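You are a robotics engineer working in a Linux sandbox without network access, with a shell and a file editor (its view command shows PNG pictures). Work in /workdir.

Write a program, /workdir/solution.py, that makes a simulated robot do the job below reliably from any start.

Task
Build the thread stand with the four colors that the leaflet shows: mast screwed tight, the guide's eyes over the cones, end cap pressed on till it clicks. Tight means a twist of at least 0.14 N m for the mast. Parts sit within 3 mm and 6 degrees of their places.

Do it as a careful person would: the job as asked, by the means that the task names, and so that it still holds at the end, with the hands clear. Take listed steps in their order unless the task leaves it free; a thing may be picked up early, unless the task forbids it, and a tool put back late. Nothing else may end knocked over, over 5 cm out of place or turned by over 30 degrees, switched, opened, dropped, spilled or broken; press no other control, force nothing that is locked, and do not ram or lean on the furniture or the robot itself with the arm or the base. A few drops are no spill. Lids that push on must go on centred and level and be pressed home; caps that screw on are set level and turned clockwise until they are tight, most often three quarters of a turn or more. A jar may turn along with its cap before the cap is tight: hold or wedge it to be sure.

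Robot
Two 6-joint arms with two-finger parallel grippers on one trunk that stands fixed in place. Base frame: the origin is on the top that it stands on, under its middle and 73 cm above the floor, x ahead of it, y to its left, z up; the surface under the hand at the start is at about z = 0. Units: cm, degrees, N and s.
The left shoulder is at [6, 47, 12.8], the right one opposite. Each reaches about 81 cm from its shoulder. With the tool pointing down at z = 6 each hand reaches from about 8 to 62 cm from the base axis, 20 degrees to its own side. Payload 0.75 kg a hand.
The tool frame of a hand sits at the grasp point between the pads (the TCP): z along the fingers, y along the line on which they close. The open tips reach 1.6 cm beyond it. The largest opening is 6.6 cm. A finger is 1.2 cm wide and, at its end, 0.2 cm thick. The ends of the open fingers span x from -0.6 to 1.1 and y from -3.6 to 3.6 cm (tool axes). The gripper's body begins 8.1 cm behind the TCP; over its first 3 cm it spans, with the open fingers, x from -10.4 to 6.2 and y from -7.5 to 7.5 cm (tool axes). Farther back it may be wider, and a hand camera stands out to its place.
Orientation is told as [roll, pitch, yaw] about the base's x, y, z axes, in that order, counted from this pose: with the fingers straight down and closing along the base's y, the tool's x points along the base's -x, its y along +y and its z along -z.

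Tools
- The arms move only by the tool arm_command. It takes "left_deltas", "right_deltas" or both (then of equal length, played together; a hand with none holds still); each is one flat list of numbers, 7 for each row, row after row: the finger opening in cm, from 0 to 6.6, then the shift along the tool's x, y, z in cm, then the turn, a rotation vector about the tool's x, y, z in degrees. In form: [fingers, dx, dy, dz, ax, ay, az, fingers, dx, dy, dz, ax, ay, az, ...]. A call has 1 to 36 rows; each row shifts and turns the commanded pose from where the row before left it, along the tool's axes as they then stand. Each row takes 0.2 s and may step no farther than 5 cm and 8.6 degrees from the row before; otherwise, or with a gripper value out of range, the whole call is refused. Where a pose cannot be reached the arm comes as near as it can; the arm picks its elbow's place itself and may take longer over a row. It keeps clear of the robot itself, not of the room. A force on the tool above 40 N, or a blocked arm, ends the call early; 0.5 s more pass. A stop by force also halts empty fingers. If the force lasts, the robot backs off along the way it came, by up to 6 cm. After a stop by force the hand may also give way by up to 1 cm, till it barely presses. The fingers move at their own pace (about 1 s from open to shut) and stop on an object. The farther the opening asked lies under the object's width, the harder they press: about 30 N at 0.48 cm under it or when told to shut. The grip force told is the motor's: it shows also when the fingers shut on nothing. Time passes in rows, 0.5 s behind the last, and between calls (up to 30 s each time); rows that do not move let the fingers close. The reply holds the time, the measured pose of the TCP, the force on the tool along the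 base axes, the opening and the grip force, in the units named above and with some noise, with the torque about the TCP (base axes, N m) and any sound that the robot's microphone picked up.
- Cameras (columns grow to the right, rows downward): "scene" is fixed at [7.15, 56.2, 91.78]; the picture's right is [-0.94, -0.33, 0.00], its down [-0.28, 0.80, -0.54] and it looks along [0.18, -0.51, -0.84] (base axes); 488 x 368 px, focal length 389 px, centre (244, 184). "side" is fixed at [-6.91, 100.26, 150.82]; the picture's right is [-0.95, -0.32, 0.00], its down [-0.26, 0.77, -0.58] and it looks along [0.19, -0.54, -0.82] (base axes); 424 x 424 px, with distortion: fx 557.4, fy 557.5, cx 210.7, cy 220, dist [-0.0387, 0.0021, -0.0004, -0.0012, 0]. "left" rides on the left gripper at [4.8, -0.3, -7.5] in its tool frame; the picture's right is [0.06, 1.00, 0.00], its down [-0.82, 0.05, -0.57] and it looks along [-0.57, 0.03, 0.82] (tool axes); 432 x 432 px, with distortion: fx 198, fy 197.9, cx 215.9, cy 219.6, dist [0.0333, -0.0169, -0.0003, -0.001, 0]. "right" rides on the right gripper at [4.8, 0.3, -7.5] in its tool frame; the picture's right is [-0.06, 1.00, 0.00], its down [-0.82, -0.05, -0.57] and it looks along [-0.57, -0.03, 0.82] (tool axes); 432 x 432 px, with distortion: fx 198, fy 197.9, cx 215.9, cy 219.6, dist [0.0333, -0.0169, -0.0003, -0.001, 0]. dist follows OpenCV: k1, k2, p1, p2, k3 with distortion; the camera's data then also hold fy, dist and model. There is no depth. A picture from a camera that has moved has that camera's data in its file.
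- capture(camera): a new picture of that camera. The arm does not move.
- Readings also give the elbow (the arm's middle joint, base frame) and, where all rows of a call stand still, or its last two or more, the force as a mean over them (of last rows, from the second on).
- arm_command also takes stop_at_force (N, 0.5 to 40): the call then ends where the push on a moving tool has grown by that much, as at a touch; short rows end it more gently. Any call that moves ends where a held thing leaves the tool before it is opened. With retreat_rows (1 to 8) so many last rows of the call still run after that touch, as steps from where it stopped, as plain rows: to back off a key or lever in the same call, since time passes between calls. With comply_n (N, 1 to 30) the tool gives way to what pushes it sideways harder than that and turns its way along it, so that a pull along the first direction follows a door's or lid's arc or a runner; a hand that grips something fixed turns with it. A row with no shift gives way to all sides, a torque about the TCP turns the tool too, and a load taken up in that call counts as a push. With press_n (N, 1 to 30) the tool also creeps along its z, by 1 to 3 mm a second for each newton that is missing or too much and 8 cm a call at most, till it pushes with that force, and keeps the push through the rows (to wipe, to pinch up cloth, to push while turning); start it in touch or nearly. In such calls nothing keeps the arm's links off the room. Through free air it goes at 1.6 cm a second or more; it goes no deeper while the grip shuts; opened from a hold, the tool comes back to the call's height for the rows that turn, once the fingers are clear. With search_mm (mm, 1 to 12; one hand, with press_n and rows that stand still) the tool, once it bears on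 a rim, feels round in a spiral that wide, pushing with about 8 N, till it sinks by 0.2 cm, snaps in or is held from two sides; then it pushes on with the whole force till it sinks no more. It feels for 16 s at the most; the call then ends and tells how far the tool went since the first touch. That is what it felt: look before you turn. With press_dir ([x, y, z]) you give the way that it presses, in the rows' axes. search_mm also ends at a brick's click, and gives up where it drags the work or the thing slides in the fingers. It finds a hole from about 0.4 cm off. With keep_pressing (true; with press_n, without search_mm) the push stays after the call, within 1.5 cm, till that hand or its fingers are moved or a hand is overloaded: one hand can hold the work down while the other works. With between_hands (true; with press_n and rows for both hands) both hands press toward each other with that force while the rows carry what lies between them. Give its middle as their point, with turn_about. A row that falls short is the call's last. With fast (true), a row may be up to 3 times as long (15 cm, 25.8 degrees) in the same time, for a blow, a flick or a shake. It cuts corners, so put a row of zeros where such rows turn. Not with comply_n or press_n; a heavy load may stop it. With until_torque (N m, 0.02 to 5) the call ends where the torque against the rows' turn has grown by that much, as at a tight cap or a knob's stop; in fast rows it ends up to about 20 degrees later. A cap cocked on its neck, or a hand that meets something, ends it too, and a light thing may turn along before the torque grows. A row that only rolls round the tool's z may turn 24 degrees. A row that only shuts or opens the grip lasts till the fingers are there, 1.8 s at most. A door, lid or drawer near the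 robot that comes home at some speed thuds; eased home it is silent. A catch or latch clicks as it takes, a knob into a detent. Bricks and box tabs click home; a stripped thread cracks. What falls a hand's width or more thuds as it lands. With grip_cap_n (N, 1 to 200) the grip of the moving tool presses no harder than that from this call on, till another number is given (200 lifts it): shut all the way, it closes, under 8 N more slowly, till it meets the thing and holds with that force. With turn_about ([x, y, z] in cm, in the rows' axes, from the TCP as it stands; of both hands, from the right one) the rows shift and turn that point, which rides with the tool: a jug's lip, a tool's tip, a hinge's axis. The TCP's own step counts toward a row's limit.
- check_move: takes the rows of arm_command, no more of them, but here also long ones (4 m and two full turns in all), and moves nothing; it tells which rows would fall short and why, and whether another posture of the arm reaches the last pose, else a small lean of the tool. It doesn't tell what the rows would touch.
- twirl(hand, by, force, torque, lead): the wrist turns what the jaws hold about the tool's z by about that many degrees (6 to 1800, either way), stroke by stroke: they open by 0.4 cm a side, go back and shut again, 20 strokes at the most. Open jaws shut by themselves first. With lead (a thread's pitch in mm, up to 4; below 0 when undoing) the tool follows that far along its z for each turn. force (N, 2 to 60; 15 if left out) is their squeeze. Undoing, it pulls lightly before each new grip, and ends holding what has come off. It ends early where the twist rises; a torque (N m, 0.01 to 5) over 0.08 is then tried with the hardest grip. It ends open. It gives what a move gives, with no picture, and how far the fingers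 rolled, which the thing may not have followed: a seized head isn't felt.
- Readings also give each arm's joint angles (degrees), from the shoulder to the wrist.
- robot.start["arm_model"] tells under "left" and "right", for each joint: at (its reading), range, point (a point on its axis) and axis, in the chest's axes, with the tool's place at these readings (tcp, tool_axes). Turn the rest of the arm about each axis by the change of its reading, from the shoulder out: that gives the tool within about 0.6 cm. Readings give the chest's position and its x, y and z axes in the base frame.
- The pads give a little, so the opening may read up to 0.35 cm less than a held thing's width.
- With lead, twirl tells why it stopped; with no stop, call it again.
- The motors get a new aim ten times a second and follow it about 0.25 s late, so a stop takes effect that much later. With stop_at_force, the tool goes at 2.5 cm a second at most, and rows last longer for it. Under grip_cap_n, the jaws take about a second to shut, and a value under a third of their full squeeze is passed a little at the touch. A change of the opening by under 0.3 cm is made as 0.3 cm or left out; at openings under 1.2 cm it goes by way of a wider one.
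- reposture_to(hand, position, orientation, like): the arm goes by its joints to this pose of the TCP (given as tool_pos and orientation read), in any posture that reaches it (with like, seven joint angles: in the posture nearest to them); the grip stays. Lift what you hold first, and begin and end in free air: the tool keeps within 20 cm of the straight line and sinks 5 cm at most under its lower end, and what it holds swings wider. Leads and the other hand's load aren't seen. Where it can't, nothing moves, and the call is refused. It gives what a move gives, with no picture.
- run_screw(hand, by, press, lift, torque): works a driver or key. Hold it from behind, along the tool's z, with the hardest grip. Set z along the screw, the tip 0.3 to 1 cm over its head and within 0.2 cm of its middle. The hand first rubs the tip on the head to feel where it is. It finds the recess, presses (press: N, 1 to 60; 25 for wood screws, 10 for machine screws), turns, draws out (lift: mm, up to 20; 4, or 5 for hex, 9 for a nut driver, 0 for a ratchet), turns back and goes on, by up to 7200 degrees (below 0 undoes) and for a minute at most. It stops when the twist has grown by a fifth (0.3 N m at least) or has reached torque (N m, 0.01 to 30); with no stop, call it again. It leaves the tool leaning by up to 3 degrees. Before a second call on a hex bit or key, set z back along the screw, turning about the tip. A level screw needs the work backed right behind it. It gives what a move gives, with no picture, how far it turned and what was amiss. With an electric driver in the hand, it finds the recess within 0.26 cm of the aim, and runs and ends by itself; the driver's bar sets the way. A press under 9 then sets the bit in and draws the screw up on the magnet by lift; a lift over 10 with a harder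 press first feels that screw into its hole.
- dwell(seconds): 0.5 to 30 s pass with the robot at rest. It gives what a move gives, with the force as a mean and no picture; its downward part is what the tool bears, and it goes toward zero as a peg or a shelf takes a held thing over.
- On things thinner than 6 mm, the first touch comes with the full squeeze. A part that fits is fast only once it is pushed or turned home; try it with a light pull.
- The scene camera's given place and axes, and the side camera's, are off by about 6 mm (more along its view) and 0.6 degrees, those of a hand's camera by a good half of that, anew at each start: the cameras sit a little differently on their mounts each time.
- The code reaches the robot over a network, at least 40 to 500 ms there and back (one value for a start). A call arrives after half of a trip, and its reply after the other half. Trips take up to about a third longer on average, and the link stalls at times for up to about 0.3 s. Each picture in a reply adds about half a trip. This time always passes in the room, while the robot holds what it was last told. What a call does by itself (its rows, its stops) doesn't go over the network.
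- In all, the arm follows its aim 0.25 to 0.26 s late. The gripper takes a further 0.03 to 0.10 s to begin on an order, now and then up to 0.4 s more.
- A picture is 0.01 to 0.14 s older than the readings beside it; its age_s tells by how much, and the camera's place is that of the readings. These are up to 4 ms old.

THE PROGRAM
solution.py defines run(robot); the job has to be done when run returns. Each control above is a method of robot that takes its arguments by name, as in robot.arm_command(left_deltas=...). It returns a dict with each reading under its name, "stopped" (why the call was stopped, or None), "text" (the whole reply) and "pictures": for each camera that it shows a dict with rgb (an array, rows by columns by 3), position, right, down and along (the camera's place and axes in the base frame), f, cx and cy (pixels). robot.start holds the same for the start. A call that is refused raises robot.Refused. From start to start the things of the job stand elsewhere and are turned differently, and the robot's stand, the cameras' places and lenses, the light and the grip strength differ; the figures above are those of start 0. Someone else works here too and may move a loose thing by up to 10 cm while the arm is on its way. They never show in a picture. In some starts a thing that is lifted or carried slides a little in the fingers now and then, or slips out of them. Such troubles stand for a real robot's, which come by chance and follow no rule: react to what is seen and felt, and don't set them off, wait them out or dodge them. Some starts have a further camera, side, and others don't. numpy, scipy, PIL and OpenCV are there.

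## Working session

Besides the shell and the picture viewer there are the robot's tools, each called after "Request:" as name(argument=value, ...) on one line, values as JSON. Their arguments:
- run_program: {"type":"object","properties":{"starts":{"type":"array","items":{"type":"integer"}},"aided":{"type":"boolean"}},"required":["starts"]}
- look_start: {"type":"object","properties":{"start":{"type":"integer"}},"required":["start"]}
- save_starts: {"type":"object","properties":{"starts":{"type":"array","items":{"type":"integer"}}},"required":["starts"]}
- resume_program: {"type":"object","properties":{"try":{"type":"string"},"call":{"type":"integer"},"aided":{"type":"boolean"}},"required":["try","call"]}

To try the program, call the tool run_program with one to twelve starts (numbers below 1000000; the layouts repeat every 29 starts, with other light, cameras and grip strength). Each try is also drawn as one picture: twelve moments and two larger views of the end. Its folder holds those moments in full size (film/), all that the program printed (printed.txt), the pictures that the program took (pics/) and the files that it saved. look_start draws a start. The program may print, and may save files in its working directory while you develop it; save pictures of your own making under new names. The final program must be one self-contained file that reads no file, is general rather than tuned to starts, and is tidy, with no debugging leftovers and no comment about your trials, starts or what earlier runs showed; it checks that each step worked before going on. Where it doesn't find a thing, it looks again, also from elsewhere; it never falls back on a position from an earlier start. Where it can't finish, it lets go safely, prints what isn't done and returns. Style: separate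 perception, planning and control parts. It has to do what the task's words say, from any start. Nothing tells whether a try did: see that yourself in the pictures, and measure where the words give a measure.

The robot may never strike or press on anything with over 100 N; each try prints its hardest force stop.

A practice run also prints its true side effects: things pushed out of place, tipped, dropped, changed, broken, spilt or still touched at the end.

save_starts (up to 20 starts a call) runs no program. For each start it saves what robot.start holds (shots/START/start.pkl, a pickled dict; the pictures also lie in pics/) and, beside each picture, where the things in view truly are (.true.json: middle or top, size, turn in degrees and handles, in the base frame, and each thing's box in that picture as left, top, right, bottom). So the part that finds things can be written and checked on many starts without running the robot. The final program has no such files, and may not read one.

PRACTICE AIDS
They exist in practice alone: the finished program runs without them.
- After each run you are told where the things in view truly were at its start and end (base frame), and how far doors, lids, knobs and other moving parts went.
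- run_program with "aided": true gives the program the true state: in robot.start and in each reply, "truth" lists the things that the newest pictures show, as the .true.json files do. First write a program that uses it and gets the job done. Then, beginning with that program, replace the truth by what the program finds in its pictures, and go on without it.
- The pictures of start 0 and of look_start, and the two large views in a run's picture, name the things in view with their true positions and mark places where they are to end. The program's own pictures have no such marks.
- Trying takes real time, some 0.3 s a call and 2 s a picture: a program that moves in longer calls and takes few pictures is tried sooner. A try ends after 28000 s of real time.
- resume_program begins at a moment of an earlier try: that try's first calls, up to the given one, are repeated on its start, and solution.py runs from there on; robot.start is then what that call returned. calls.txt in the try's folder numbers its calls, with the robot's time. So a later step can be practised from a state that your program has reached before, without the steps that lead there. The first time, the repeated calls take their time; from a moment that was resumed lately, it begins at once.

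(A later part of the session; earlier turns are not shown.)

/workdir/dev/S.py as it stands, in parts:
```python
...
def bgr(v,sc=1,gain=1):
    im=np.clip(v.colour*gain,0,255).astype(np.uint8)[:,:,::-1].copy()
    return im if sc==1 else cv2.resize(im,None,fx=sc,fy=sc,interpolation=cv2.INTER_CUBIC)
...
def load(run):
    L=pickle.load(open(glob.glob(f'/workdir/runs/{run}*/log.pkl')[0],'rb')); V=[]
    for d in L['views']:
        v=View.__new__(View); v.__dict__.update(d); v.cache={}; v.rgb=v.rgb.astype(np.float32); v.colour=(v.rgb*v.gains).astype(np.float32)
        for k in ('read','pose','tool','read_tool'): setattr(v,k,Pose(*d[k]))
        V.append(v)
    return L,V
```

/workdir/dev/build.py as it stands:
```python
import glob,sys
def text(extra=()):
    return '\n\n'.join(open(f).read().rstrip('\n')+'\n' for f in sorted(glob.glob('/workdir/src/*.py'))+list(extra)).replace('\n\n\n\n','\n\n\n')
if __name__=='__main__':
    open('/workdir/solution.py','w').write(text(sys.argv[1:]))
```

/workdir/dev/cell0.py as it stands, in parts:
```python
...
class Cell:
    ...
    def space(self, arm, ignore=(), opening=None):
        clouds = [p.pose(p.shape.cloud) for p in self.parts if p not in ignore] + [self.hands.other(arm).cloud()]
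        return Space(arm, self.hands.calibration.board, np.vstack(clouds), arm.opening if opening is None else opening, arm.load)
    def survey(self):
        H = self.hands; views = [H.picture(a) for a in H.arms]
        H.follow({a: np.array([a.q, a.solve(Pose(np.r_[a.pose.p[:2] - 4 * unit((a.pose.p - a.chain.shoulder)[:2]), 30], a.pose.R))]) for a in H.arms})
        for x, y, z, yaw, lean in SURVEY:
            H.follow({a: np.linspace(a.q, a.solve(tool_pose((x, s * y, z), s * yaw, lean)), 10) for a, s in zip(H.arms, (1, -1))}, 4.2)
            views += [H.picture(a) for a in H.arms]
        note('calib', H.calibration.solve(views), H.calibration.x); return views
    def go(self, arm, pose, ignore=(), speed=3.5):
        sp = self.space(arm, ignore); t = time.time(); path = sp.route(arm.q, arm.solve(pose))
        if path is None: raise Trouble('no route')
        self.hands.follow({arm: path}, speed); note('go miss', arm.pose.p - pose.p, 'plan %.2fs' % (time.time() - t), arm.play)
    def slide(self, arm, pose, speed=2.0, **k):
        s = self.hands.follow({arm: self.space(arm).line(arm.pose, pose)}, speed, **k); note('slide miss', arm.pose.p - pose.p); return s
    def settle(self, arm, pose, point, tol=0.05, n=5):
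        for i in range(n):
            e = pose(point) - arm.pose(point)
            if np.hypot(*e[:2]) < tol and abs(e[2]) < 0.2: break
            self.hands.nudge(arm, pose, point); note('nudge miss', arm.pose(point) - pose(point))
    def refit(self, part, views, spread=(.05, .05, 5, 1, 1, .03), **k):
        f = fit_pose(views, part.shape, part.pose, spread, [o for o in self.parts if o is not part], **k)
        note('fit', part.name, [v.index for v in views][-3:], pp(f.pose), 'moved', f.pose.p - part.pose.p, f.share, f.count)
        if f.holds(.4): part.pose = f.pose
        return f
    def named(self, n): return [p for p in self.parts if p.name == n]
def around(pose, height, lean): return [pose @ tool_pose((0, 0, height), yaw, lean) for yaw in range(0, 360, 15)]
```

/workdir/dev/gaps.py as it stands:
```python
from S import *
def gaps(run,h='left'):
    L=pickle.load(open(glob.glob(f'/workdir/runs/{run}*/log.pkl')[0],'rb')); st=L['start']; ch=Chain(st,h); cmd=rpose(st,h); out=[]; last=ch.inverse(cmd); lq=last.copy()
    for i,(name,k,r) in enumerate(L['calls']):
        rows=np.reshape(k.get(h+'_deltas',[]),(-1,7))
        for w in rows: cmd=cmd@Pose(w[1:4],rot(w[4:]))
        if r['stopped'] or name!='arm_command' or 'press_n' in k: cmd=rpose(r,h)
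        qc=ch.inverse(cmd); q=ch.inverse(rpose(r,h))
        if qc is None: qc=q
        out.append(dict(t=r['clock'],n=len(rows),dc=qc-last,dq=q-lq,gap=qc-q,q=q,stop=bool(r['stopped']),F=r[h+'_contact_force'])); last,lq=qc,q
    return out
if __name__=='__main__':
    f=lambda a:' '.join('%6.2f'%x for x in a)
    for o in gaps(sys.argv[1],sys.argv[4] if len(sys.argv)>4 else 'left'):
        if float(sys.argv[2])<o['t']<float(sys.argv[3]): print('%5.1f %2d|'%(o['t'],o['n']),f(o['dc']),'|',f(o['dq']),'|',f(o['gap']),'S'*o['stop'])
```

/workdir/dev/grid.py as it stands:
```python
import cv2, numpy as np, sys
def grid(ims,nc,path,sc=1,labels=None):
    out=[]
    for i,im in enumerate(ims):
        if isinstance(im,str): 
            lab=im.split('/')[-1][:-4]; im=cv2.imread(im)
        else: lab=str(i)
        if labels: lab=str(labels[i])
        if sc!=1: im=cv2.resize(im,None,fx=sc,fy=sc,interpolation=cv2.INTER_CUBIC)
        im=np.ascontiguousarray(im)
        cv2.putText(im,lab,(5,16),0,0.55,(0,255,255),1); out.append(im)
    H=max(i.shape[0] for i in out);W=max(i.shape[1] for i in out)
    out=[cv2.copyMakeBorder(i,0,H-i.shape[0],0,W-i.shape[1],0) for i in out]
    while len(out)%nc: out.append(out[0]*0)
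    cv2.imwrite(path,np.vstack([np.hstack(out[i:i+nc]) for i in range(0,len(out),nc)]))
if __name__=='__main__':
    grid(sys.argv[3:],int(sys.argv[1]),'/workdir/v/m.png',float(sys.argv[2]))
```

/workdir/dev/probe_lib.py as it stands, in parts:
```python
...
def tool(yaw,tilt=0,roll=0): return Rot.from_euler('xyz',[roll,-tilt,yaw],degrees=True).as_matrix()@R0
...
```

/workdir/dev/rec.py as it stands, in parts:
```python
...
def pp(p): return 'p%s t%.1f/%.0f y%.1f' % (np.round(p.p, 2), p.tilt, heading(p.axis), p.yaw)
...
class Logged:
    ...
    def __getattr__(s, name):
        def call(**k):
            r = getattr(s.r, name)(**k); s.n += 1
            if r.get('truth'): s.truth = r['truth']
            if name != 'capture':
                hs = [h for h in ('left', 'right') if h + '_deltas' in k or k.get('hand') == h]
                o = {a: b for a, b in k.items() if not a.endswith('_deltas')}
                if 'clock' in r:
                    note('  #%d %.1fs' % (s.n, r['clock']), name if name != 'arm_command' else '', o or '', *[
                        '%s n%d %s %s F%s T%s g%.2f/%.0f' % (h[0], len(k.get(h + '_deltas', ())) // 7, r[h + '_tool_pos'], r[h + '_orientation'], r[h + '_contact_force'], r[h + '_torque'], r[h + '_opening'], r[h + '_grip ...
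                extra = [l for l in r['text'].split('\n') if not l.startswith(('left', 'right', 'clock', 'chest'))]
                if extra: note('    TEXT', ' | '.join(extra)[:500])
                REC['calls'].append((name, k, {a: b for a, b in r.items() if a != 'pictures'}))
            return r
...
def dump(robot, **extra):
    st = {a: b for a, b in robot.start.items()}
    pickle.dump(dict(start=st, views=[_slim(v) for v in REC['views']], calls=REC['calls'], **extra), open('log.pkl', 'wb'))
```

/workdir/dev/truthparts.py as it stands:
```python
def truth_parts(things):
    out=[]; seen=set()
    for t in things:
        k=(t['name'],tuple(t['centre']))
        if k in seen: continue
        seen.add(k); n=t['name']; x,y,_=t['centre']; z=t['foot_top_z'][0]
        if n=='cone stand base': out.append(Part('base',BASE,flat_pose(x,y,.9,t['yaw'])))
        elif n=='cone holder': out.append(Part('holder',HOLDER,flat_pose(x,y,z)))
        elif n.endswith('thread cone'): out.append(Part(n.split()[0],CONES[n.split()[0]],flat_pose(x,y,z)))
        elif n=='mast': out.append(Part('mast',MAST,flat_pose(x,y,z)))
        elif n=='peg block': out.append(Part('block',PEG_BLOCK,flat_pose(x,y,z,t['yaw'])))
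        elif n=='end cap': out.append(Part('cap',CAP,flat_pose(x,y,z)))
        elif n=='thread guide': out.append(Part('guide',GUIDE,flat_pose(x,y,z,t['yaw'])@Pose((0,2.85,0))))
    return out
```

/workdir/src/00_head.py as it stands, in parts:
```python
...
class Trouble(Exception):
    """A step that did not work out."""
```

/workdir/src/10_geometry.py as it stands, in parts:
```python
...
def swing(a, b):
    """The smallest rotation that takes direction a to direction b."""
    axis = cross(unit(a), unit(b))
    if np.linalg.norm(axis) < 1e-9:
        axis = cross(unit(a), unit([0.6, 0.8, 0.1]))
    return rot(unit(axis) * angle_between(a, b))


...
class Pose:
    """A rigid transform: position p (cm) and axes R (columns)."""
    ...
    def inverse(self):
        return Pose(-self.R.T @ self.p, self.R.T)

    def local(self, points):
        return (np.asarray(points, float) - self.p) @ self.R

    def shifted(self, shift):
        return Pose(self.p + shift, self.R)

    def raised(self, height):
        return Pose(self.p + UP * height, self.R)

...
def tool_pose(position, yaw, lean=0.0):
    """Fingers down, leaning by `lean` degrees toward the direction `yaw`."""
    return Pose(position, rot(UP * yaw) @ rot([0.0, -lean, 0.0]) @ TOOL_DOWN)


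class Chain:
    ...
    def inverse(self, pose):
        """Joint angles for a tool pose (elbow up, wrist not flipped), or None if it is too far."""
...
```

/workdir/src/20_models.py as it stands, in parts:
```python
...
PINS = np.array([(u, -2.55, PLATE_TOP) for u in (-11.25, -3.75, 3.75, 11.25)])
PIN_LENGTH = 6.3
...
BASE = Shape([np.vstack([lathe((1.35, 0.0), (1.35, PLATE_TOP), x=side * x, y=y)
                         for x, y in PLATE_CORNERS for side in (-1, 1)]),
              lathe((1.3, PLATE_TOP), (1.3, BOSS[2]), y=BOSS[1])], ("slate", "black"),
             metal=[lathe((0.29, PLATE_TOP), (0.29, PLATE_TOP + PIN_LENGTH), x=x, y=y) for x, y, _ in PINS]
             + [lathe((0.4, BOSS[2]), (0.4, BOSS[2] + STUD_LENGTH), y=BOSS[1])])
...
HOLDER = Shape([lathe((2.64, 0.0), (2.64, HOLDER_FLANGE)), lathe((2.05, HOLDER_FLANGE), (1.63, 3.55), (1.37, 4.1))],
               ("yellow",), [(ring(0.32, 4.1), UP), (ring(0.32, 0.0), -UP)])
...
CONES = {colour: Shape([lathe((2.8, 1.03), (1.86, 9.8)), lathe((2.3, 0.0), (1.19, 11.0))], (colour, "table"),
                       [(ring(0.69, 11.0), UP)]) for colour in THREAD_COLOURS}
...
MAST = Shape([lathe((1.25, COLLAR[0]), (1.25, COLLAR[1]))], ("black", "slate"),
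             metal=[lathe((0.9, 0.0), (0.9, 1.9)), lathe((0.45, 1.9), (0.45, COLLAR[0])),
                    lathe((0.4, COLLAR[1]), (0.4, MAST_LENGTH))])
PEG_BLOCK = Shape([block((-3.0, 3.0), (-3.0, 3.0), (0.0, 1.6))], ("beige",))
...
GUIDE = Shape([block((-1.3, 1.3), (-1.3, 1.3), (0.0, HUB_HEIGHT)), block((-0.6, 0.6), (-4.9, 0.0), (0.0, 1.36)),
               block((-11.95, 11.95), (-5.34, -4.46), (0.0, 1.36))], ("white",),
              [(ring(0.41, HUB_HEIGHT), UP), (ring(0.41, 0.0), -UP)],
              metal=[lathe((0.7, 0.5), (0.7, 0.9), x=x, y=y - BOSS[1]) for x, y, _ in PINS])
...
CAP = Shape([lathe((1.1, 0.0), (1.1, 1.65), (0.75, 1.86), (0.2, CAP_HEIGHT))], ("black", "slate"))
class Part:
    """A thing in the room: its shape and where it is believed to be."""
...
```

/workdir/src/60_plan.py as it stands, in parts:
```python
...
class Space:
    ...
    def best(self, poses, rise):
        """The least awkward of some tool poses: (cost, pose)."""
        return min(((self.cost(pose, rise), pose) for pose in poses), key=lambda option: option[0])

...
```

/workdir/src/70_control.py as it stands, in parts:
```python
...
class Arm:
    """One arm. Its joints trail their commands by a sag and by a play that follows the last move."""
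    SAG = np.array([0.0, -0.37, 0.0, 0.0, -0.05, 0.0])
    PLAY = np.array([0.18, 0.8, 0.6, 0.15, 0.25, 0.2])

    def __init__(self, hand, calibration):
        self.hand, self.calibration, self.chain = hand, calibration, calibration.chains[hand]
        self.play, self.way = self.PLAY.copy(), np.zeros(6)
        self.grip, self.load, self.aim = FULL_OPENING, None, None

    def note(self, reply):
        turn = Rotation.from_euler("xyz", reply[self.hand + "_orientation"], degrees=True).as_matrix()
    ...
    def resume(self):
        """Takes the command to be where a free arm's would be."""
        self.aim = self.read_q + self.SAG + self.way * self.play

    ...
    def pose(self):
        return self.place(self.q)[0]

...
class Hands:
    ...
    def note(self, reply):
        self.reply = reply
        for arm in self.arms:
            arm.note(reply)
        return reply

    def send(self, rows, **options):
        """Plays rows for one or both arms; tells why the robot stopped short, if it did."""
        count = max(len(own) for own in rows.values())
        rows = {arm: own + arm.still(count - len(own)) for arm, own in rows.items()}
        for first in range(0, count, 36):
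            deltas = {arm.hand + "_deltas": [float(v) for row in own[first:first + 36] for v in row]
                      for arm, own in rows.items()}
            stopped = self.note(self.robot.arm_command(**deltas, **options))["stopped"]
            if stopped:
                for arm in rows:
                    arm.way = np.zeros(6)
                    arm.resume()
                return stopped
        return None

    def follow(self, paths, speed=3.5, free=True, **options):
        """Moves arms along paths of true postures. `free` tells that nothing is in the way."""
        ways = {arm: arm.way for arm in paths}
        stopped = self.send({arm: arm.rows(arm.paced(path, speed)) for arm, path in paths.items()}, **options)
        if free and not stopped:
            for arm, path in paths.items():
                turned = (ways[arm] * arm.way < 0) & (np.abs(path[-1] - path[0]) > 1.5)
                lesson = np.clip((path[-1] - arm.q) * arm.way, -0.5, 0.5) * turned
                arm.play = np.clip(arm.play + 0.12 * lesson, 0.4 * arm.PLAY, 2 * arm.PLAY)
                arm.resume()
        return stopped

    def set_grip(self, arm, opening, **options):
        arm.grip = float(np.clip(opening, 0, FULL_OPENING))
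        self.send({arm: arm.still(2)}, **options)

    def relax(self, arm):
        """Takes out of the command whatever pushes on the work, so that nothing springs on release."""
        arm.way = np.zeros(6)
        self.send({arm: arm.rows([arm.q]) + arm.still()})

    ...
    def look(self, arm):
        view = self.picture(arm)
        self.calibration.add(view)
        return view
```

```bash
cd /workdir && python3 - <<'E'
s=open('src/70_control.py').read()
s=s.replace("SAG = np.array([0.0, -0.37, 0.0, 0.0, -0.05, 0.0])","SAG = np.array([0.0, -0.88, -0.45, 0.0, 0.0, 0.0])").replace("PLAY = np.array([0.18, 0.8, 0.6, 0.15, 0.25, 0.2])","PLAY = np.array([0.18, 0.7, 0.45, 0.13, 0.2, 0.15])")
s=s.replace('''                for arm in rows:
                    arm.way = np.zeros(6)
                    arm.resume()
''','''                for arm in rows:
                    arm.way, arm.aim = np.zeros(6), arm.read_q.copy()
''')
s=s.replace("np.clip(arm.play + 0.12 * lesson, 0.4 * arm.PLAY, 2 * arm.PLAY)","np.clip(arm.play + 0.06 * lesson, 0.6 * arm.PLAY, 1.8 * arm.PLAY)")
open('src/70_control.py','w').write(s)
E
cat > dev/e3.py <<'E'
FLAT = (.05, .05, 5, 1, 1, .03)
def choose(c, arm, part, seat, height, leans, wide, narrow, rise, drop, ignore=()):
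    opts = []
    for lean in leans:
        a, g = c.space(arm, [part, *ignore], wide).best(around(part.pose, height, lean), rise); b, t = c.space(arm, [part], narrow).best(around(seat, height, lean), drop)
        opts.append((a + b + (lean / 15) ** 2, lean, g, t))
    cost, lean, g, t = min(opts, key=lambda o: o[0]); note('PART', part.name, cost, lean, pp(g), pp(t))
    if cost == np.inf: raise Trouble('no grasp')
    return g, t
def pick(c, arm, part, g, wide, rise, spread=(.05, .05, .01, 1, 1, .03)):
    H = c.hands; hold = part.pose.inverse() @ g
    arm.grip = wide; c.go(arm, g.raised(rise)); c.refit(part, [H.look(arm)], spread); g = part.pose @ hold
    c.slide(arm, g.raised(.5)); c.settle(arm, g, np.zeros(3), .1); H.set_grip(arm, 0)
    arm.load = Part(part.name, part.shape, arm.pose.inverse() @ part.pose); c.parts.remove(part)
    if c.slide(arm, arm.pose.raised(4), 1.2): raise Trouble('lost')
def aim(c, arm, part, seat_of, keep_yaw=False):
    H = c.hands; base, = c.named('base')
    v = H.look(arm); part.pose = v.tool @ arm.load.pose; c.parts.append(part)
    c.refit(part, [v], (3, 3, 3, .3, .3, .3)); note('in hand was', pp(arm.load.pose.inverse())); arm.load.pose = v.tool.inverse() @ part.pose; note('now', pp(arm.load.pose.inverse()))
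    c.refit(base, [v]); seat = arm.pose @ v.tool.inverse() @ seat_of(v); now = arm.pose @ arm.load.pose; c.parts.remove(part)
    return seat, (seat if keep_yaw else Pose(seat.p, swing(now.axis, seat.axis) @ now.R)) @ arm.load.pose.inverse()
def trial(c, arm, t, seat, top, off, depth=.9):
    pt = arm.load.pose.p; t = t.shifted(np.r_[off, 0])
    c.slide(arm, t.raised(top + 1.2), 1.5); c.settle(arm, t.raised(top + .4), pt, .04); before = arm.pose(pt) - seat.p
    s = c.slide(arm, t.raised(top - depth), .5, free=False); f = arm.pose(pt) - seat.p; note('TRIAL', off, 'before', before, 'foot', f, 'depth', top - f[2], s, arm.force); return top - f[2] > .4
def letgo(c, arm, part, opening, rise):
    H = c.hands; H.relax(arm); part.pose = arm.pose @ arm.load.pose; H.set_grip(arm, opening); arm.load = None; arm.resume(); c.slide(arm, arm.pose.raised(rise)); c.parts.append(part)
def holder(c, part, k, offs):
    H = c.hands; L = H.left; base, = c.named('base')
    g, t = choose(c, L, part, base.pose @ Pose(PINS[k]), 2.5, (0, 10, 20, 30), 5.8, 4.6, 6, 8)
    pick(c, L, part, g, 5.8, 6); c.go(L, t.raised(PIN_LENGTH + 2), speed=2.8)
    for off in offs + [(0, 0)] * 3:
        seat, t = aim(c, L, part, lambda v: base.pose @ Pose(PINS[k]))
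        if trial(c, L, t, seat, PIN_LENGTH, off) and off == (0, 0): break
        c.slide(L, t.raised(PIN_LENGTH + 2), 1.0, free=False); L.resume()
    else: raise Trouble('not in')
    c.slide(L, t.raised(.15), 1.0, free=False); note('foot', L.pose(L.load.pose.p) - seat.p, L.force)
    letgo(c, L, part, 5.0, 8); part.pose = seat
    v = H.look(L); c.refit(base, [v]); c.refit(part, [v], (1, 1, 1, .5, .5, .5)); note('on base', base.pose.local(part.pose.p))
def cone(c, part, k):
    H = c.hands; R = H.right; base, = c.named('base'); so = lambda v=None: base.pose @ Pose(PINS[k] + [0, 0, .4])
    g, t = choose(c, R, part, so(), 8.0, (0, 10, 20, 30, 40, 48), 6.2, 5.4, 6, 7.5)
    pick(c, R, part, g, 6.2, 6); c.go(R, t.raised(7.5), speed=2.8); seat, t = aim(c, R, part, so)
    c.settle(R, t.raised(6.5), R.load.pose.p, .15, 2); c.slide(R, t.raised(-.3), 1.0, free=False); note('foot', R.pose(R.load.pose.p) - seat.p, R.force)
    letgo(c, R, part, 5.8, 6)
    v = H.look(R); c.refit(base, [v]); c.refit(part, [v], (1, 1, 1, .5, .5, .5)); note('on base', base.pose.local(part.pose.p))
def run(robot):
    robot = Logged(robot); c = Cell(robot); H = c.hands; L, R = H.arms
    try:
        views = c.survey(); c.parts = truth_parts(robot.start['truth'])
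        for p in c.parts: c.refit(p, views)
        base, = c.named('base'); c.go(R, tool_pose((34, -30, 28), 30))
        offs = [[(.1, 0), (.2, 0)], [(0, .15), (0, -.25)], [(-.3, 0), (-.15, 0)], []]
        for k, part, o in zip((3, 2, 1, 0), sorted(c.named('holder'), key=lambda p: p.pose.p[1]), offs): holder(c, part, k, o)
        c.go(L, tool_pose((38, 32, 31), -30))
        for k, n in enumerate(('blue', 'white', 'black', 'beige')): cone(c, c.named(n)[0], k)
        c.go(R, tool_pose((34, -25, 26), 30))
    except Exception: print(traceback.format_exc()[-900:])
    note('CALLS', robot.n); dump(robot, state=save_state(c))
E
cat >> dev/rec.py <<'E'
def save_state(c):
    cal = c.hands.calibration
    return dict(cal=(cal.x, cal.mean, cal.info), parts=[(p.name, p.pose.p, p.pose.R) for p in c.parts], gains=c.hands.gains,
                arms=[(a.way, a.aim, a.play, a.grip, a.load and (a.load.name, a.load.pose.p, a.load.pose.R)) for a in c.hands.arms])
def shape_of(n): return CONES.get(n) or dict(base=BASE, holder=HOLDER, mast=MAST, block=PEG_BLOCK, cap=CAP, guide=GUIDE)[n]
def load_state(c, s):
    cal = c.hands.calibration; cal.x, cal.mean, cal.info = s['cal']; c.hands.gains = s['gains']
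    c.parts = [Part(n, shape_of(n), Pose(p, R)) for n, p, R in s['parts']]
    for a, (a.way, a.aim, a.play, a.grip, l) in zip(c.hands.arms, s['arms']): a.load = l and Part(l[0], shape_of(l[0]), Pose(*l[1:]))
E
python3 dev/build.py dev/rec.py dev/truthparts.py dev/cell0.py dev/e3.py
```

```text
(no output)
```

Request:
run_program(starts=[9], aided=true)

```text
start 9: the program ran to its end; ended at 311 s after 216 calls; force stops 1, the hardest at 47 N; side effects: none; picture: runs/010_start9/film.png
truly, at the start (base frame, cm): cone stand base middle [29.8, 7.0, 4.8], turned -90.0 degrees; cone holder middle [26.0, 29.0, 3.0], turned -90.0 degrees; cone holder middle [26.0, 37.8, 3.0], turned -90.0 degrees; cone holder middle [35.3, 27.0, 3.0], turned 11.0 degrees; cone holder middle [43.0, 51.4, 3.0], turned -91.0 degrees; blue thread cone middle [33.3, -25.0, 6.1], turned -2.0 degrees; white thread cone middle [47.4, -17.2, 6.1], turned 55.0 degrees; black thread cone middle [44.3, -25.6, 6.1], turned -172.0 degrees; beige thread cone middle [35.0, -14.5, 6.1], turned -90.0 degrees; thread guide middle [43.2, 7.0, 1.6], turned -90.0 degrees; mast middle [27.0, 46.8, 13.8], turned -90.0 degrees; end cap middle [40.0, 43.1, 1.9], turned -10.0 degrees; green work board middle [34.5, 7.0, 0.5], turned -90.0 degrees; leaflet middle [59.9, 22.9, 13.3], turned -88.0 degrees; red thread cone middle [26.0, -23.5, 6.1], turned -90.0 degrees; peg block middle [27.0, 46.8, 2.5], turned -90.0 degrees
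truly, at the end (base frame, cm): cone stand base middle [29.8, 7.0, 4.8], turned -90.0 degrees; cone holder middle [34.5, 26.0, 3.0], turned -91.0 degrees; cone holder middle [27.3, 10.8, 4.6], turned 157.0 degrees; cone holder middle [27.3, -4.3, 4.6], turned -52.0 degrees; cone holder middle [27.3, 18.3, 4.6], turned 180.0 degrees; blue thread cone middle [27.3, 18.4, 8.1], turned -32.0 degrees; white thread cone middle [27.2, 10.8, 8.1], turned 145.0 degrees; black thread cone middle [26.9, 3.1, 7.7], turned -142.0 degrees; beige thread cone middle [27.3, -4.4, 8.1], turned -77.0 degrees; thread guide middle [43.2, 7.0, 1.6], turned -90.0 degrees; mast middle [27.0, 46.8, 13.8], turned -90.0 degrees; end cap middle [40.0, 43.1, 1.9], turned -10.0 degrees; red thread cone middle [26.0, -23.5, 6.1], turned -90.0 degrees; leaflet middle [59.9, 22.9, 13.3], turned -88.0 degrees; peg block middle [27.0, 46.8, 2.5], turned -90.0 degrees; green work board middle [34.5, 7.0, 0.5], turned -90.0 degrees
```

```bash
cd /workdir; grep -n "PART\|foot\|TEXT\|on base\|CALLS" runs/010_start9/note.txt | cut -c1-170
```

```text
27:PART holder 2.3 0 p[35.95 26.51  3.42] t180.0/152 y149.8 p[27.56 -4.63  4.91] t180.0/98 y89.3
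58:TRIAL (0.1, 0) before [ 0.22 -0.03  6.66] foot [0.29 0.05 6.24] depth 0.06 None [ 2.8 -3.   6.8]
75:TRIAL (0.2, 0) before [0.17 0.01 6.74] foot [0.05 0.03 5.49] depth 0.81 None [ 2.5 -7.1  2.4]
96:TRIAL (0, 0) before [-0.04  0.02  6.51] foot [ 0.01 -0.06  5.72] depth 0.58 None [  4.8 -13.9   0.5]
99:foot [ 0.03 -0.08  0.77] [-0.8  1.5  2.7]
106:on base [11.32 -2.57  1.63]
107:PART holder 2.25 0 p[26.67 28.6   3.42] t180.0/64 y134.6 p[27.62  2.92  4.91] t180.0/97 y119.5
132:TRIAL (0, 0.15) before [-0.01  0.14  6.7 ] foot [0.04 0.08 5.77] depth 0.53 None [ 1.2 -1.   2.8]
147:TRIAL (0, -0.25) before [-0.   -0.26  6.61] foot [ 0.15 -0.2   5.5 ] depth 0.8 None [ 0.  -1.7  7.8]
162:TRIAL (0, 0) before [0.03 0.   6.85] foot [-0.13 -0.09  5.64] depth 0.66 None [ 1.4 -0.8  3.7]
164:    TEXT stops so far: 1, the hardest at 47 N | stopped in row 6 (left hand): the force on the tool passed its limit at 47 N (the readings are from after the stop); t
166:foot [-0.1  -0.54  5.53] [-2.4  4.  -1.1]
168:    TEXT stops so far: 1, the hardest at 47 N
170:    TEXT stops so far: 1, the hardest at 47 N
172:    TEXT stops so far: 1, the hardest at 47 N
176:on base [ 3.68 -2.57  1.49]
177:PART holder 3.66 0 p[26.77 37.43  3.43] t180.0/53 y-133.6 p[27.73 10.35  4.91] t180.0/103 y119.3
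179:    TEXT stops so far: 1, the hardest at 47 N
183:    TEXT stops so far: 1, the hardest at 47 N
186:    TEXT stops so far: 1, the hardest at 47 N
189:    TEXT stops so far: 1, the hardest at 47 N
191:    TEXT stops so far: 1, the hardest at 47 N
194:    TEXT stops so far: 1, the hardest at 47 N
201:    TEXT stops so far: 1, the hardest at 47 N
204:    TEXT stops so far: 1, the hardest at 47 N
207:    TEXT stops so far: 1, the hardest at 47 N
210:    TEXT stops so far: 1, the hardest at 47 N
213:    TEXT stops so far: 1, the hardest at 47 N
216:    TEXT stops so far: 1, the hardest at 47 N
219:    TEXT stops so far: 1, the hardest at 47 N
221:TRIAL (-0.3, 0) before [-0.31 -0.03  6.65] foot [-0.3  -0.12  6.28] depth 0.02 None [-0.8  0.6 18.3]
223:    TEXT stops so far: 1, the hardest at 47 N
230:    TEXT stops so far: 1, the hardest at 47 N
233:    TEXT stops so far: 1, the hardest at 47 N
236:    TEXT stops so far: 1, the hardest at 47 N
239:    TEXT stops so far: 1, the hardest at 47 N
242:    TEXT stops so far: 1, the hardest at 47 N
245:    TEXT stops so far: 1, the hardest at 47 N
248:    TEXT stops so far: 1, the hardest at 47 N
250:TRIAL (-0.15, 0) before [-0.1  -0.02  6.7 ] foot [-0.04  0.04  5.53] depth 0.77 None [ 1.6 -0.3  2.7]
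252:    TEXT stops so far: 1, the hardest at 47 N
259:    TEXT stops so far: 1, the hardest at 47 N
262:    TEXT stops so far: 1, the hardest at 47 N
265:    TEXT stops so far: 1, the hardest at 47 N
268:    TEXT stops so far: 1, the hardest at 47 N
271:    TEXT stops so far: 1, the hardest at 47 N
274:    TEXT stops so far: 1, the hardest at 47 N
277:    TEXT stops so far: 1, the hardest at 47 N
279:TRIAL (0, 0) before [-0.06  0.08  6.4 ] foot [0.05 0.02 5.77] depth 0.53 None [0.2 0.6 2.3]
281:    TEXT stops so far: 1, the hardest at 47 N
283:foot [0.1  0.   0.48] [0.2 0.1 2.9]
285:    TEXT stops so far: 1, the hardest at 47 N
287:    TEXT stops so far: 1, the hardest at 47 N
289:    TEXT stops so far: 1, the hardest at 47 N
293:on base [-3.79 -2.49  1.61]
294:PART holder 2.37 0 p[43.93 50.81  3.42] t180.0/164 y-135.6 p[27.82 17.84  4.91] t180.0/87 y134.3
296:    TEXT stops so far: 1, the hardest at 47 N
300:    TEXT stops so far: 1, the hardest at 47 N
303:    TEXT stops so far: 1, the hardest at 47 N
306:    TEXT stops so far: 1, the hardest at 47 N
308:    TEXT stops so far: 1, the hardest at 47 N
311:    TEXT stops so far: 1, the hardest at 47 N
318:    TEXT stops so far: 1, the hardest at 47 N
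321:    TEXT stops so far: 1, the hardest at 47 N
324:    TEXT stops so far: 1, the hardest at 47 N
327:    TEXT stops so far: 1, the hardest at 47 N
330:    TEXT stops so far: 1, the hardest at 47 N
333:    TEXT stops so far: 1, the hardest at 47 N
336:    TEXT stops so far: 1, the hardest at 47 N
338:TRIAL (0, 0) before [-0.11  0.15  6.73] foot [ 0.07 -0.01  5.49] depth 0.81 None [0.4 1.2 2.4]
340:    TEXT stops so far: 1, the hardest at 47 N
342:foot [ 0.05 -0.03  0.18] [ 0.9 -0.8  3.5]
344:    TEXT stops so far: 1, the hardest at 47 N
346:    TEXT stops so far: 1, the hardest at 47 N
348:    TEXT stops so far: 1, the hardest at 47 N
352:on base [-11.21  -2.48   1.64]
354:    TEXT stops so far: 1, the hardest at 47 N
356:PART blue 11.16 40 p[ 33.41 -25.44   8.92] t140.0/105 y-75.0 p[27.82 17.87 10.81] t140.0/74 y-105.6
358:    TEXT stops so far: 1, the hardest at 47 N
362:    TEXT stops so far: 1, the hardest at 47 N
365:    TEXT stops so far: 1, the hardest at 47 N
368:    TEXT stops so far: 1, the hardest at 47 N
370:    TEXT stops so far: 1, the hardest at 47 N
373:    TEXT stops so far: 1, the hardest at 47 N
380:    TEXT stops so far: 1, the hardest at 47 N
383:    TEXT stops so far: 1, the hardest at 47 N
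386:    TEXT stops so far: 1, the hardest at 47 N
388:foot [0.04 0.16 0.68] [0.9 1.7 2.4]
390:    TEXT stops so far: 1, the hardest at 47 N
392:    TEXT stops so far: 1, the hardest at 47 N
394:    TEXT stops so far: 1, the hardest at 47 N
398:on base [-11.53  -2.73   1.97]
399:PART white 3.81 20 p[ 47.51 -17.78   8.89] t160.0/-15 y165.3 p[27.74 10.37 10.81] t160.0/74 y-105.6
401:    TEXT stops so far: 1, the hardest at 47 N
405:    TEXT stops so far: 1, the hardest at 47 N
408:    TEXT stops so far: 1, the hardest at 47 N
411:    TEXT stops so far: 1, the hardest at 47 N
414:    TEXT stops so far: 1, the hardest at 47 N
417:    TEXT stops so far: 1, the hardest at 47 N
420:    TEXT stops so far: 1, the hardest at 47 N
423:    TEXT stops so far: 1, the hardest at 47 N
425:    TEXT stops so far: 1, the hardest at 47 N
428:    TEXT stops so far: 1, the hardest at 47 N
435:    TEXT stops so far: 1, the hardest at 47 N
438:    TEXT stops so far: 1, the hardest at 47 N
441:    TEXT stops so far: 1, the hardest at 47 N
443:foot [-0.06  0.09  0.17] [0.2 1.9 3.9]
445:    TEXT stops so far: 1, the hardest at 47 N
447:    TEXT stops so far: 1, the hardest at 47 N
449:    TEXT stops so far: 1, the hardest at 47 N
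453:on base [-3.76 -2.62  2.11]
454:PART black 0.45 10 p[ 44.42 -26.16   8.91] t170.0/30 y-150.0 p[27.47  2.85 10.81] t170.0/60 y-120.4
456:    TEXT stops so far: 1, the hardest at 47 N
460:    TEXT stops so far: 1, the hardest at 47 N
463:    TEXT stops so far: 1, the hardest at 47 N
466:    TEXT stops so far: 1, the hardest at 47 N
468:    TEXT stops so far: 1, the hardest at 47 N
471:    TEXT stops so far: 1, the hardest at 47 N
478:    TEXT stops so far: 1, the hardest at 47 N
481:    TEXT stops so far: 1, the hardest at 47 N
484:    TEXT stops so far: 1, the hardest at 47 N
486:foot [-0.18  0.07 -0.02] [0.7 1.7 1.6]
488:    TEXT stops so far: 1, the hardest at 47 N
490:    TEXT stops so far: 1, the hardest at 47 N
492:    TEXT stops so far: 1, the hardest at 47 N
496:on base [ 3.78 -2.87  1.59]
497:PART beige 0.0 0 p[ 35.2  -14.96   8.89] t180.0/152 y-134.2 p[27.48 -4.66 10.82] t180.0/84 y-120.6
499:    TEXT stops so far: 1, the hardest at 47 N
503:    TEXT stops so far: 1, the hardest at 47 N
506:    TEXT stops so far: 1, the hardest at 47 N
509:    TEXT stops so far: 1, the hardest at 47 N
512:    TEXT stops so far: 1, the hardest at 47 N
515:    TEXT stops so far: 1, the hardest at 47 N
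518:    TEXT stops so far: 1, the hardest at 47 N
520:    TEXT stops so far: 1, the hardest at 47 N
523:    TEXT stops so far: 1, the hardest at 47 N
530:    TEXT stops so far: 1, the hardest at 47 N
533:    TEXT stops so far: 1, the hardest at 47 N
535:foot [-0.01 -0.02  0.07] [ 2.2  0.7 12.3]
537:    TEXT stops so far: 1, the hardest at 47 N
539:    TEXT stops so far: 1, the hardest at 47 N
541:    TEXT stops so far: 1, the hardest at 47 N
545:on base [11.35 -2.55  2.11]
547:    TEXT stops so far: 1, the hardest at 47 N
549:CALLS 216
```

```bash
cd /workdir && sed -i "s/l.startswith(('left', 'right', 'clock', 'chest'))/l.startswith(('left', 'right', 'clock', 'chest', 'stops so far'))/" dev/rec.py; sed -n 148,176p runs/010_start9/note.txt | cut -c1-330 | grep -v "^    TEXT stops so far: 1, the hardest at 47 N$"; python3 dev/gaps.py 010 95 125 | tail -14; python3 - <<'E'
import sys; sys.path.insert(0,'dev')
from S import *
L,V=load('010'); 
grid([np.rot90(bgr(v,1,1.4),2) for v in V[22:28]+V[-9:]],5,'v/m.png',.88)
E
```

```text
  #80 107.9s   l n5 [27.63, 4.23, 12.5] [-0.6, 3.3, -65.7] F[1.5, -1.4, -3.6] T[-0.16, -0.05, -0.01] g0.00/26 
slide miss [ 0.05  0.02 -0.48]
fit holder [24] p[27.48  2.85 10.26] t0.8/-42 y-15.5 moved [-0.17 -0.08  0.04] 0.01 1
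in hand was p[-0.07  0.06  2.38] t179.8/67 y135.1
now p[-0.07  0.06  2.38] t179.8/67 y135.1
fit base [24] p[30.22  6.64  0.91] t0.0/-74 y-90.6 moved [ 0.    0.02 -0.  ] 0.97 109
  #82 109.3s   l n2 [27.58, 4.24, 12.19] [0.1, 2.5, -65.7] F[6.6, -10.4, 0.6] T[0.12, 0.11, 0.0] g0.00/26 
slide miss [-0.01 -0.01  0.02]
  #83 110.4s   l n2 [27.69, 4.26, 11.63] [-0.6, 2.2, -65.3] F[4.5, -8.8, 1.0] T[0.2, 0.03, -0.03] g0.00/26 
nudge miss [ 0.11 -0.01  0.26]
  #84 111.3s   l n1 [27.6, 4.27, 11.51] [-0.2, 2.1, -65.5] F[4.2, -8.5, 2.0] T[0.1, 0.14, -0.01] g0.00/25 
nudge miss [0.03 0.   0.15]
  #85 113.0s   l n5 [27.45, 4.19, 10.3] [-0.3, 2.0, -66.0] F[1.4, -0.8, 3.7] T[0.19, 0.0, -0.04] g0.00/26 
slide miss [-0.13 -0.06  0.23]
TRIAL (0, 0) before [0.03 0.   6.85] foot [-0.13 -0.09  5.64] depth 0.66 None [ 1.4 -0.8  3.7]
  #86 114.9s   l n8 [27.43, 3.85, 10.15] [-0.1, -0.8, -65.9] F[-2.4, 4.0, -1.1] T[-0.17, 0.0, 0.03] g0.00/0 stopped in row 6 (left hand): the force on the tool passed its limit at 47 N (the readings are from after the stop); the commanded pose is now the measured one
    TEXT stops so far: 1, the hardest at 47 N | stopped in row 6 (left hand): the force on the tool passed its limit at 47 N (the readings are from after the stop); the commanded pose is now the measured one
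slide miss [-0.16 -0.41  5.38]
foot [-0.1  -0.54  5.53] [-2.4  4.  -1.1]
  #87 116.0s   l n2 [27.52, 3.81, 10.34] [-0.1, -0.9, -65.9] F[0.0, -1.9, -2.1] T[0.01, 0.03, 0.0] g0.00/0 
  #88 117.6s   l n2 [27.53, 3.78, 10.43] [-0.1, -1.0, -65.9] F[0.1, -0.2, -2.3] T[-0.09, -0.07, 0.04] g4.97/0 
  #89 119.5s   l n6 [27.55, 3.68, 18.52] [-0.2, -1.3, -66.1] F[0.9, -2.5, -3.4] T[-0.19, -0.01, -0.01] g4.97/0 
slide miss [ 0.01 -0.06  0.1 ]
fit base [25] p[30.23  6.57  0.91] t0.0/-77 y-90.7 moved [ 0.02 -0.07  0.  ] 0.98 130
fit holder [25] p[27.62  2.93  2.4 ] t0.0/-67 y-90.6 moved [-0. -0.  0.] 0.0 0
on base [ 3.68 -2.57  1.49]
102.3  2|   0.06   2.06   0.91  -0.39  -1.08   0.46 |   0.06   0.55   0.18  -0.21  -0.54   0.08 |   0.05   0.30   0.14   0.31  -0.30   0.12 
103.4  2|   0.01   0.72   1.01   0.38  -1.57  -0.00 |   0.01   0.56   1.04   0.01  -1.80   0.10 |   0.05   0.46   0.11   0.67  -0.07   0.01 
104.5  1|   0.00   0.14   0.00   0.04   0.54   0.00 |   0.03   0.23   0.03  -0.02   0.13   0.04 |   0.02   0.37   0.08   0.73   0.34  -0.02 
106.2  5|  -0.42   0.43   1.64   0.11  -2.42  -0.56 |  -0.32   0.56   1.20   0.28  -1.65  -0.36 |  -0.08   0.24   0.51   0.56  -0.43  -0.22 
107.9  5|   0.19  -2.53  -3.99  -0.30   4.99   0.28 |  -0.03  -0.90  -2.98   0.07   4.48   0.10 |   0.15  -1.39  -0.50   0.19   0.07  -0.04 
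109.3  2|   0.15  -0.54   2.28  -0.25  -2.03   0.17 |   0.32  -0.60   1.56  -0.65  -1.79   0.37 |  -0.02  -1.33   0.22   0.59  -0.16  -0.24 
110.4  2|  -0.53   0.01   1.43   0.68  -1.70  -0.01 |  -0.42   0.06   0.98   0.72  -1.31  -0.11 |  -0.12  -1.38   0.67   0.55  -0.55  -0.13 
111.3  1|   0.63  -0.00   0.38  -0.62  -0.33   0.00 |   0.25  -0.15   0.47  -0.40  -0.44   0.11 |   0.26  -1.24   0.59   0.33  -0.44  -0.23 
113.0  5|   0.02   2.02   1.25   0.37  -1.72  -0.58 |   0.16   0.43   1.64   0.09  -2.17  -0.36 |   0.12   0.35   0.19   0.61   0.00  -0.46 
114.9  8|   0.12  -1.67   2.26  -0.68  -3.94   0.80 |   0.23  -1.32   2.45  -0.07  -3.94   0.34 |   0.00   0.00   0.00   0.00   0.00   0.00 S
116.0  2|   0.00  -0.88  -0.45  -0.00  -0.00   0.00 |  -0.08  -0.01  -0.36   0.01   0.27  -0.08 |   0.08  -0.87  -0.09  -0.01  -0.27   0.08 
117.6  2|   0.00   0.00   0.00   0.00   0.00   0.00 |   0.00  -0.05  -0.10   0.00   0.04   0.00 |   0.07  -0.83   0.01  -0.01  -0.31   0.07 
119.5  6|   0.00  -2.25 -13.02   0.01  14.50  -0.26 |  -0.02  -1.71 -12.80   0.11  14.21  -0.18 |   0.09  -1.37  -0.21  -0.12  -0.03  -0.00 
124.8 19| -40.12 -43.73  73.02  -0.03 -25.47  67.81 | -40.42 -44.72  72.49   0.85 -25.49  66.70 |   0.40  -0.37   0.33  -1.00  -0.01   1.11 
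```

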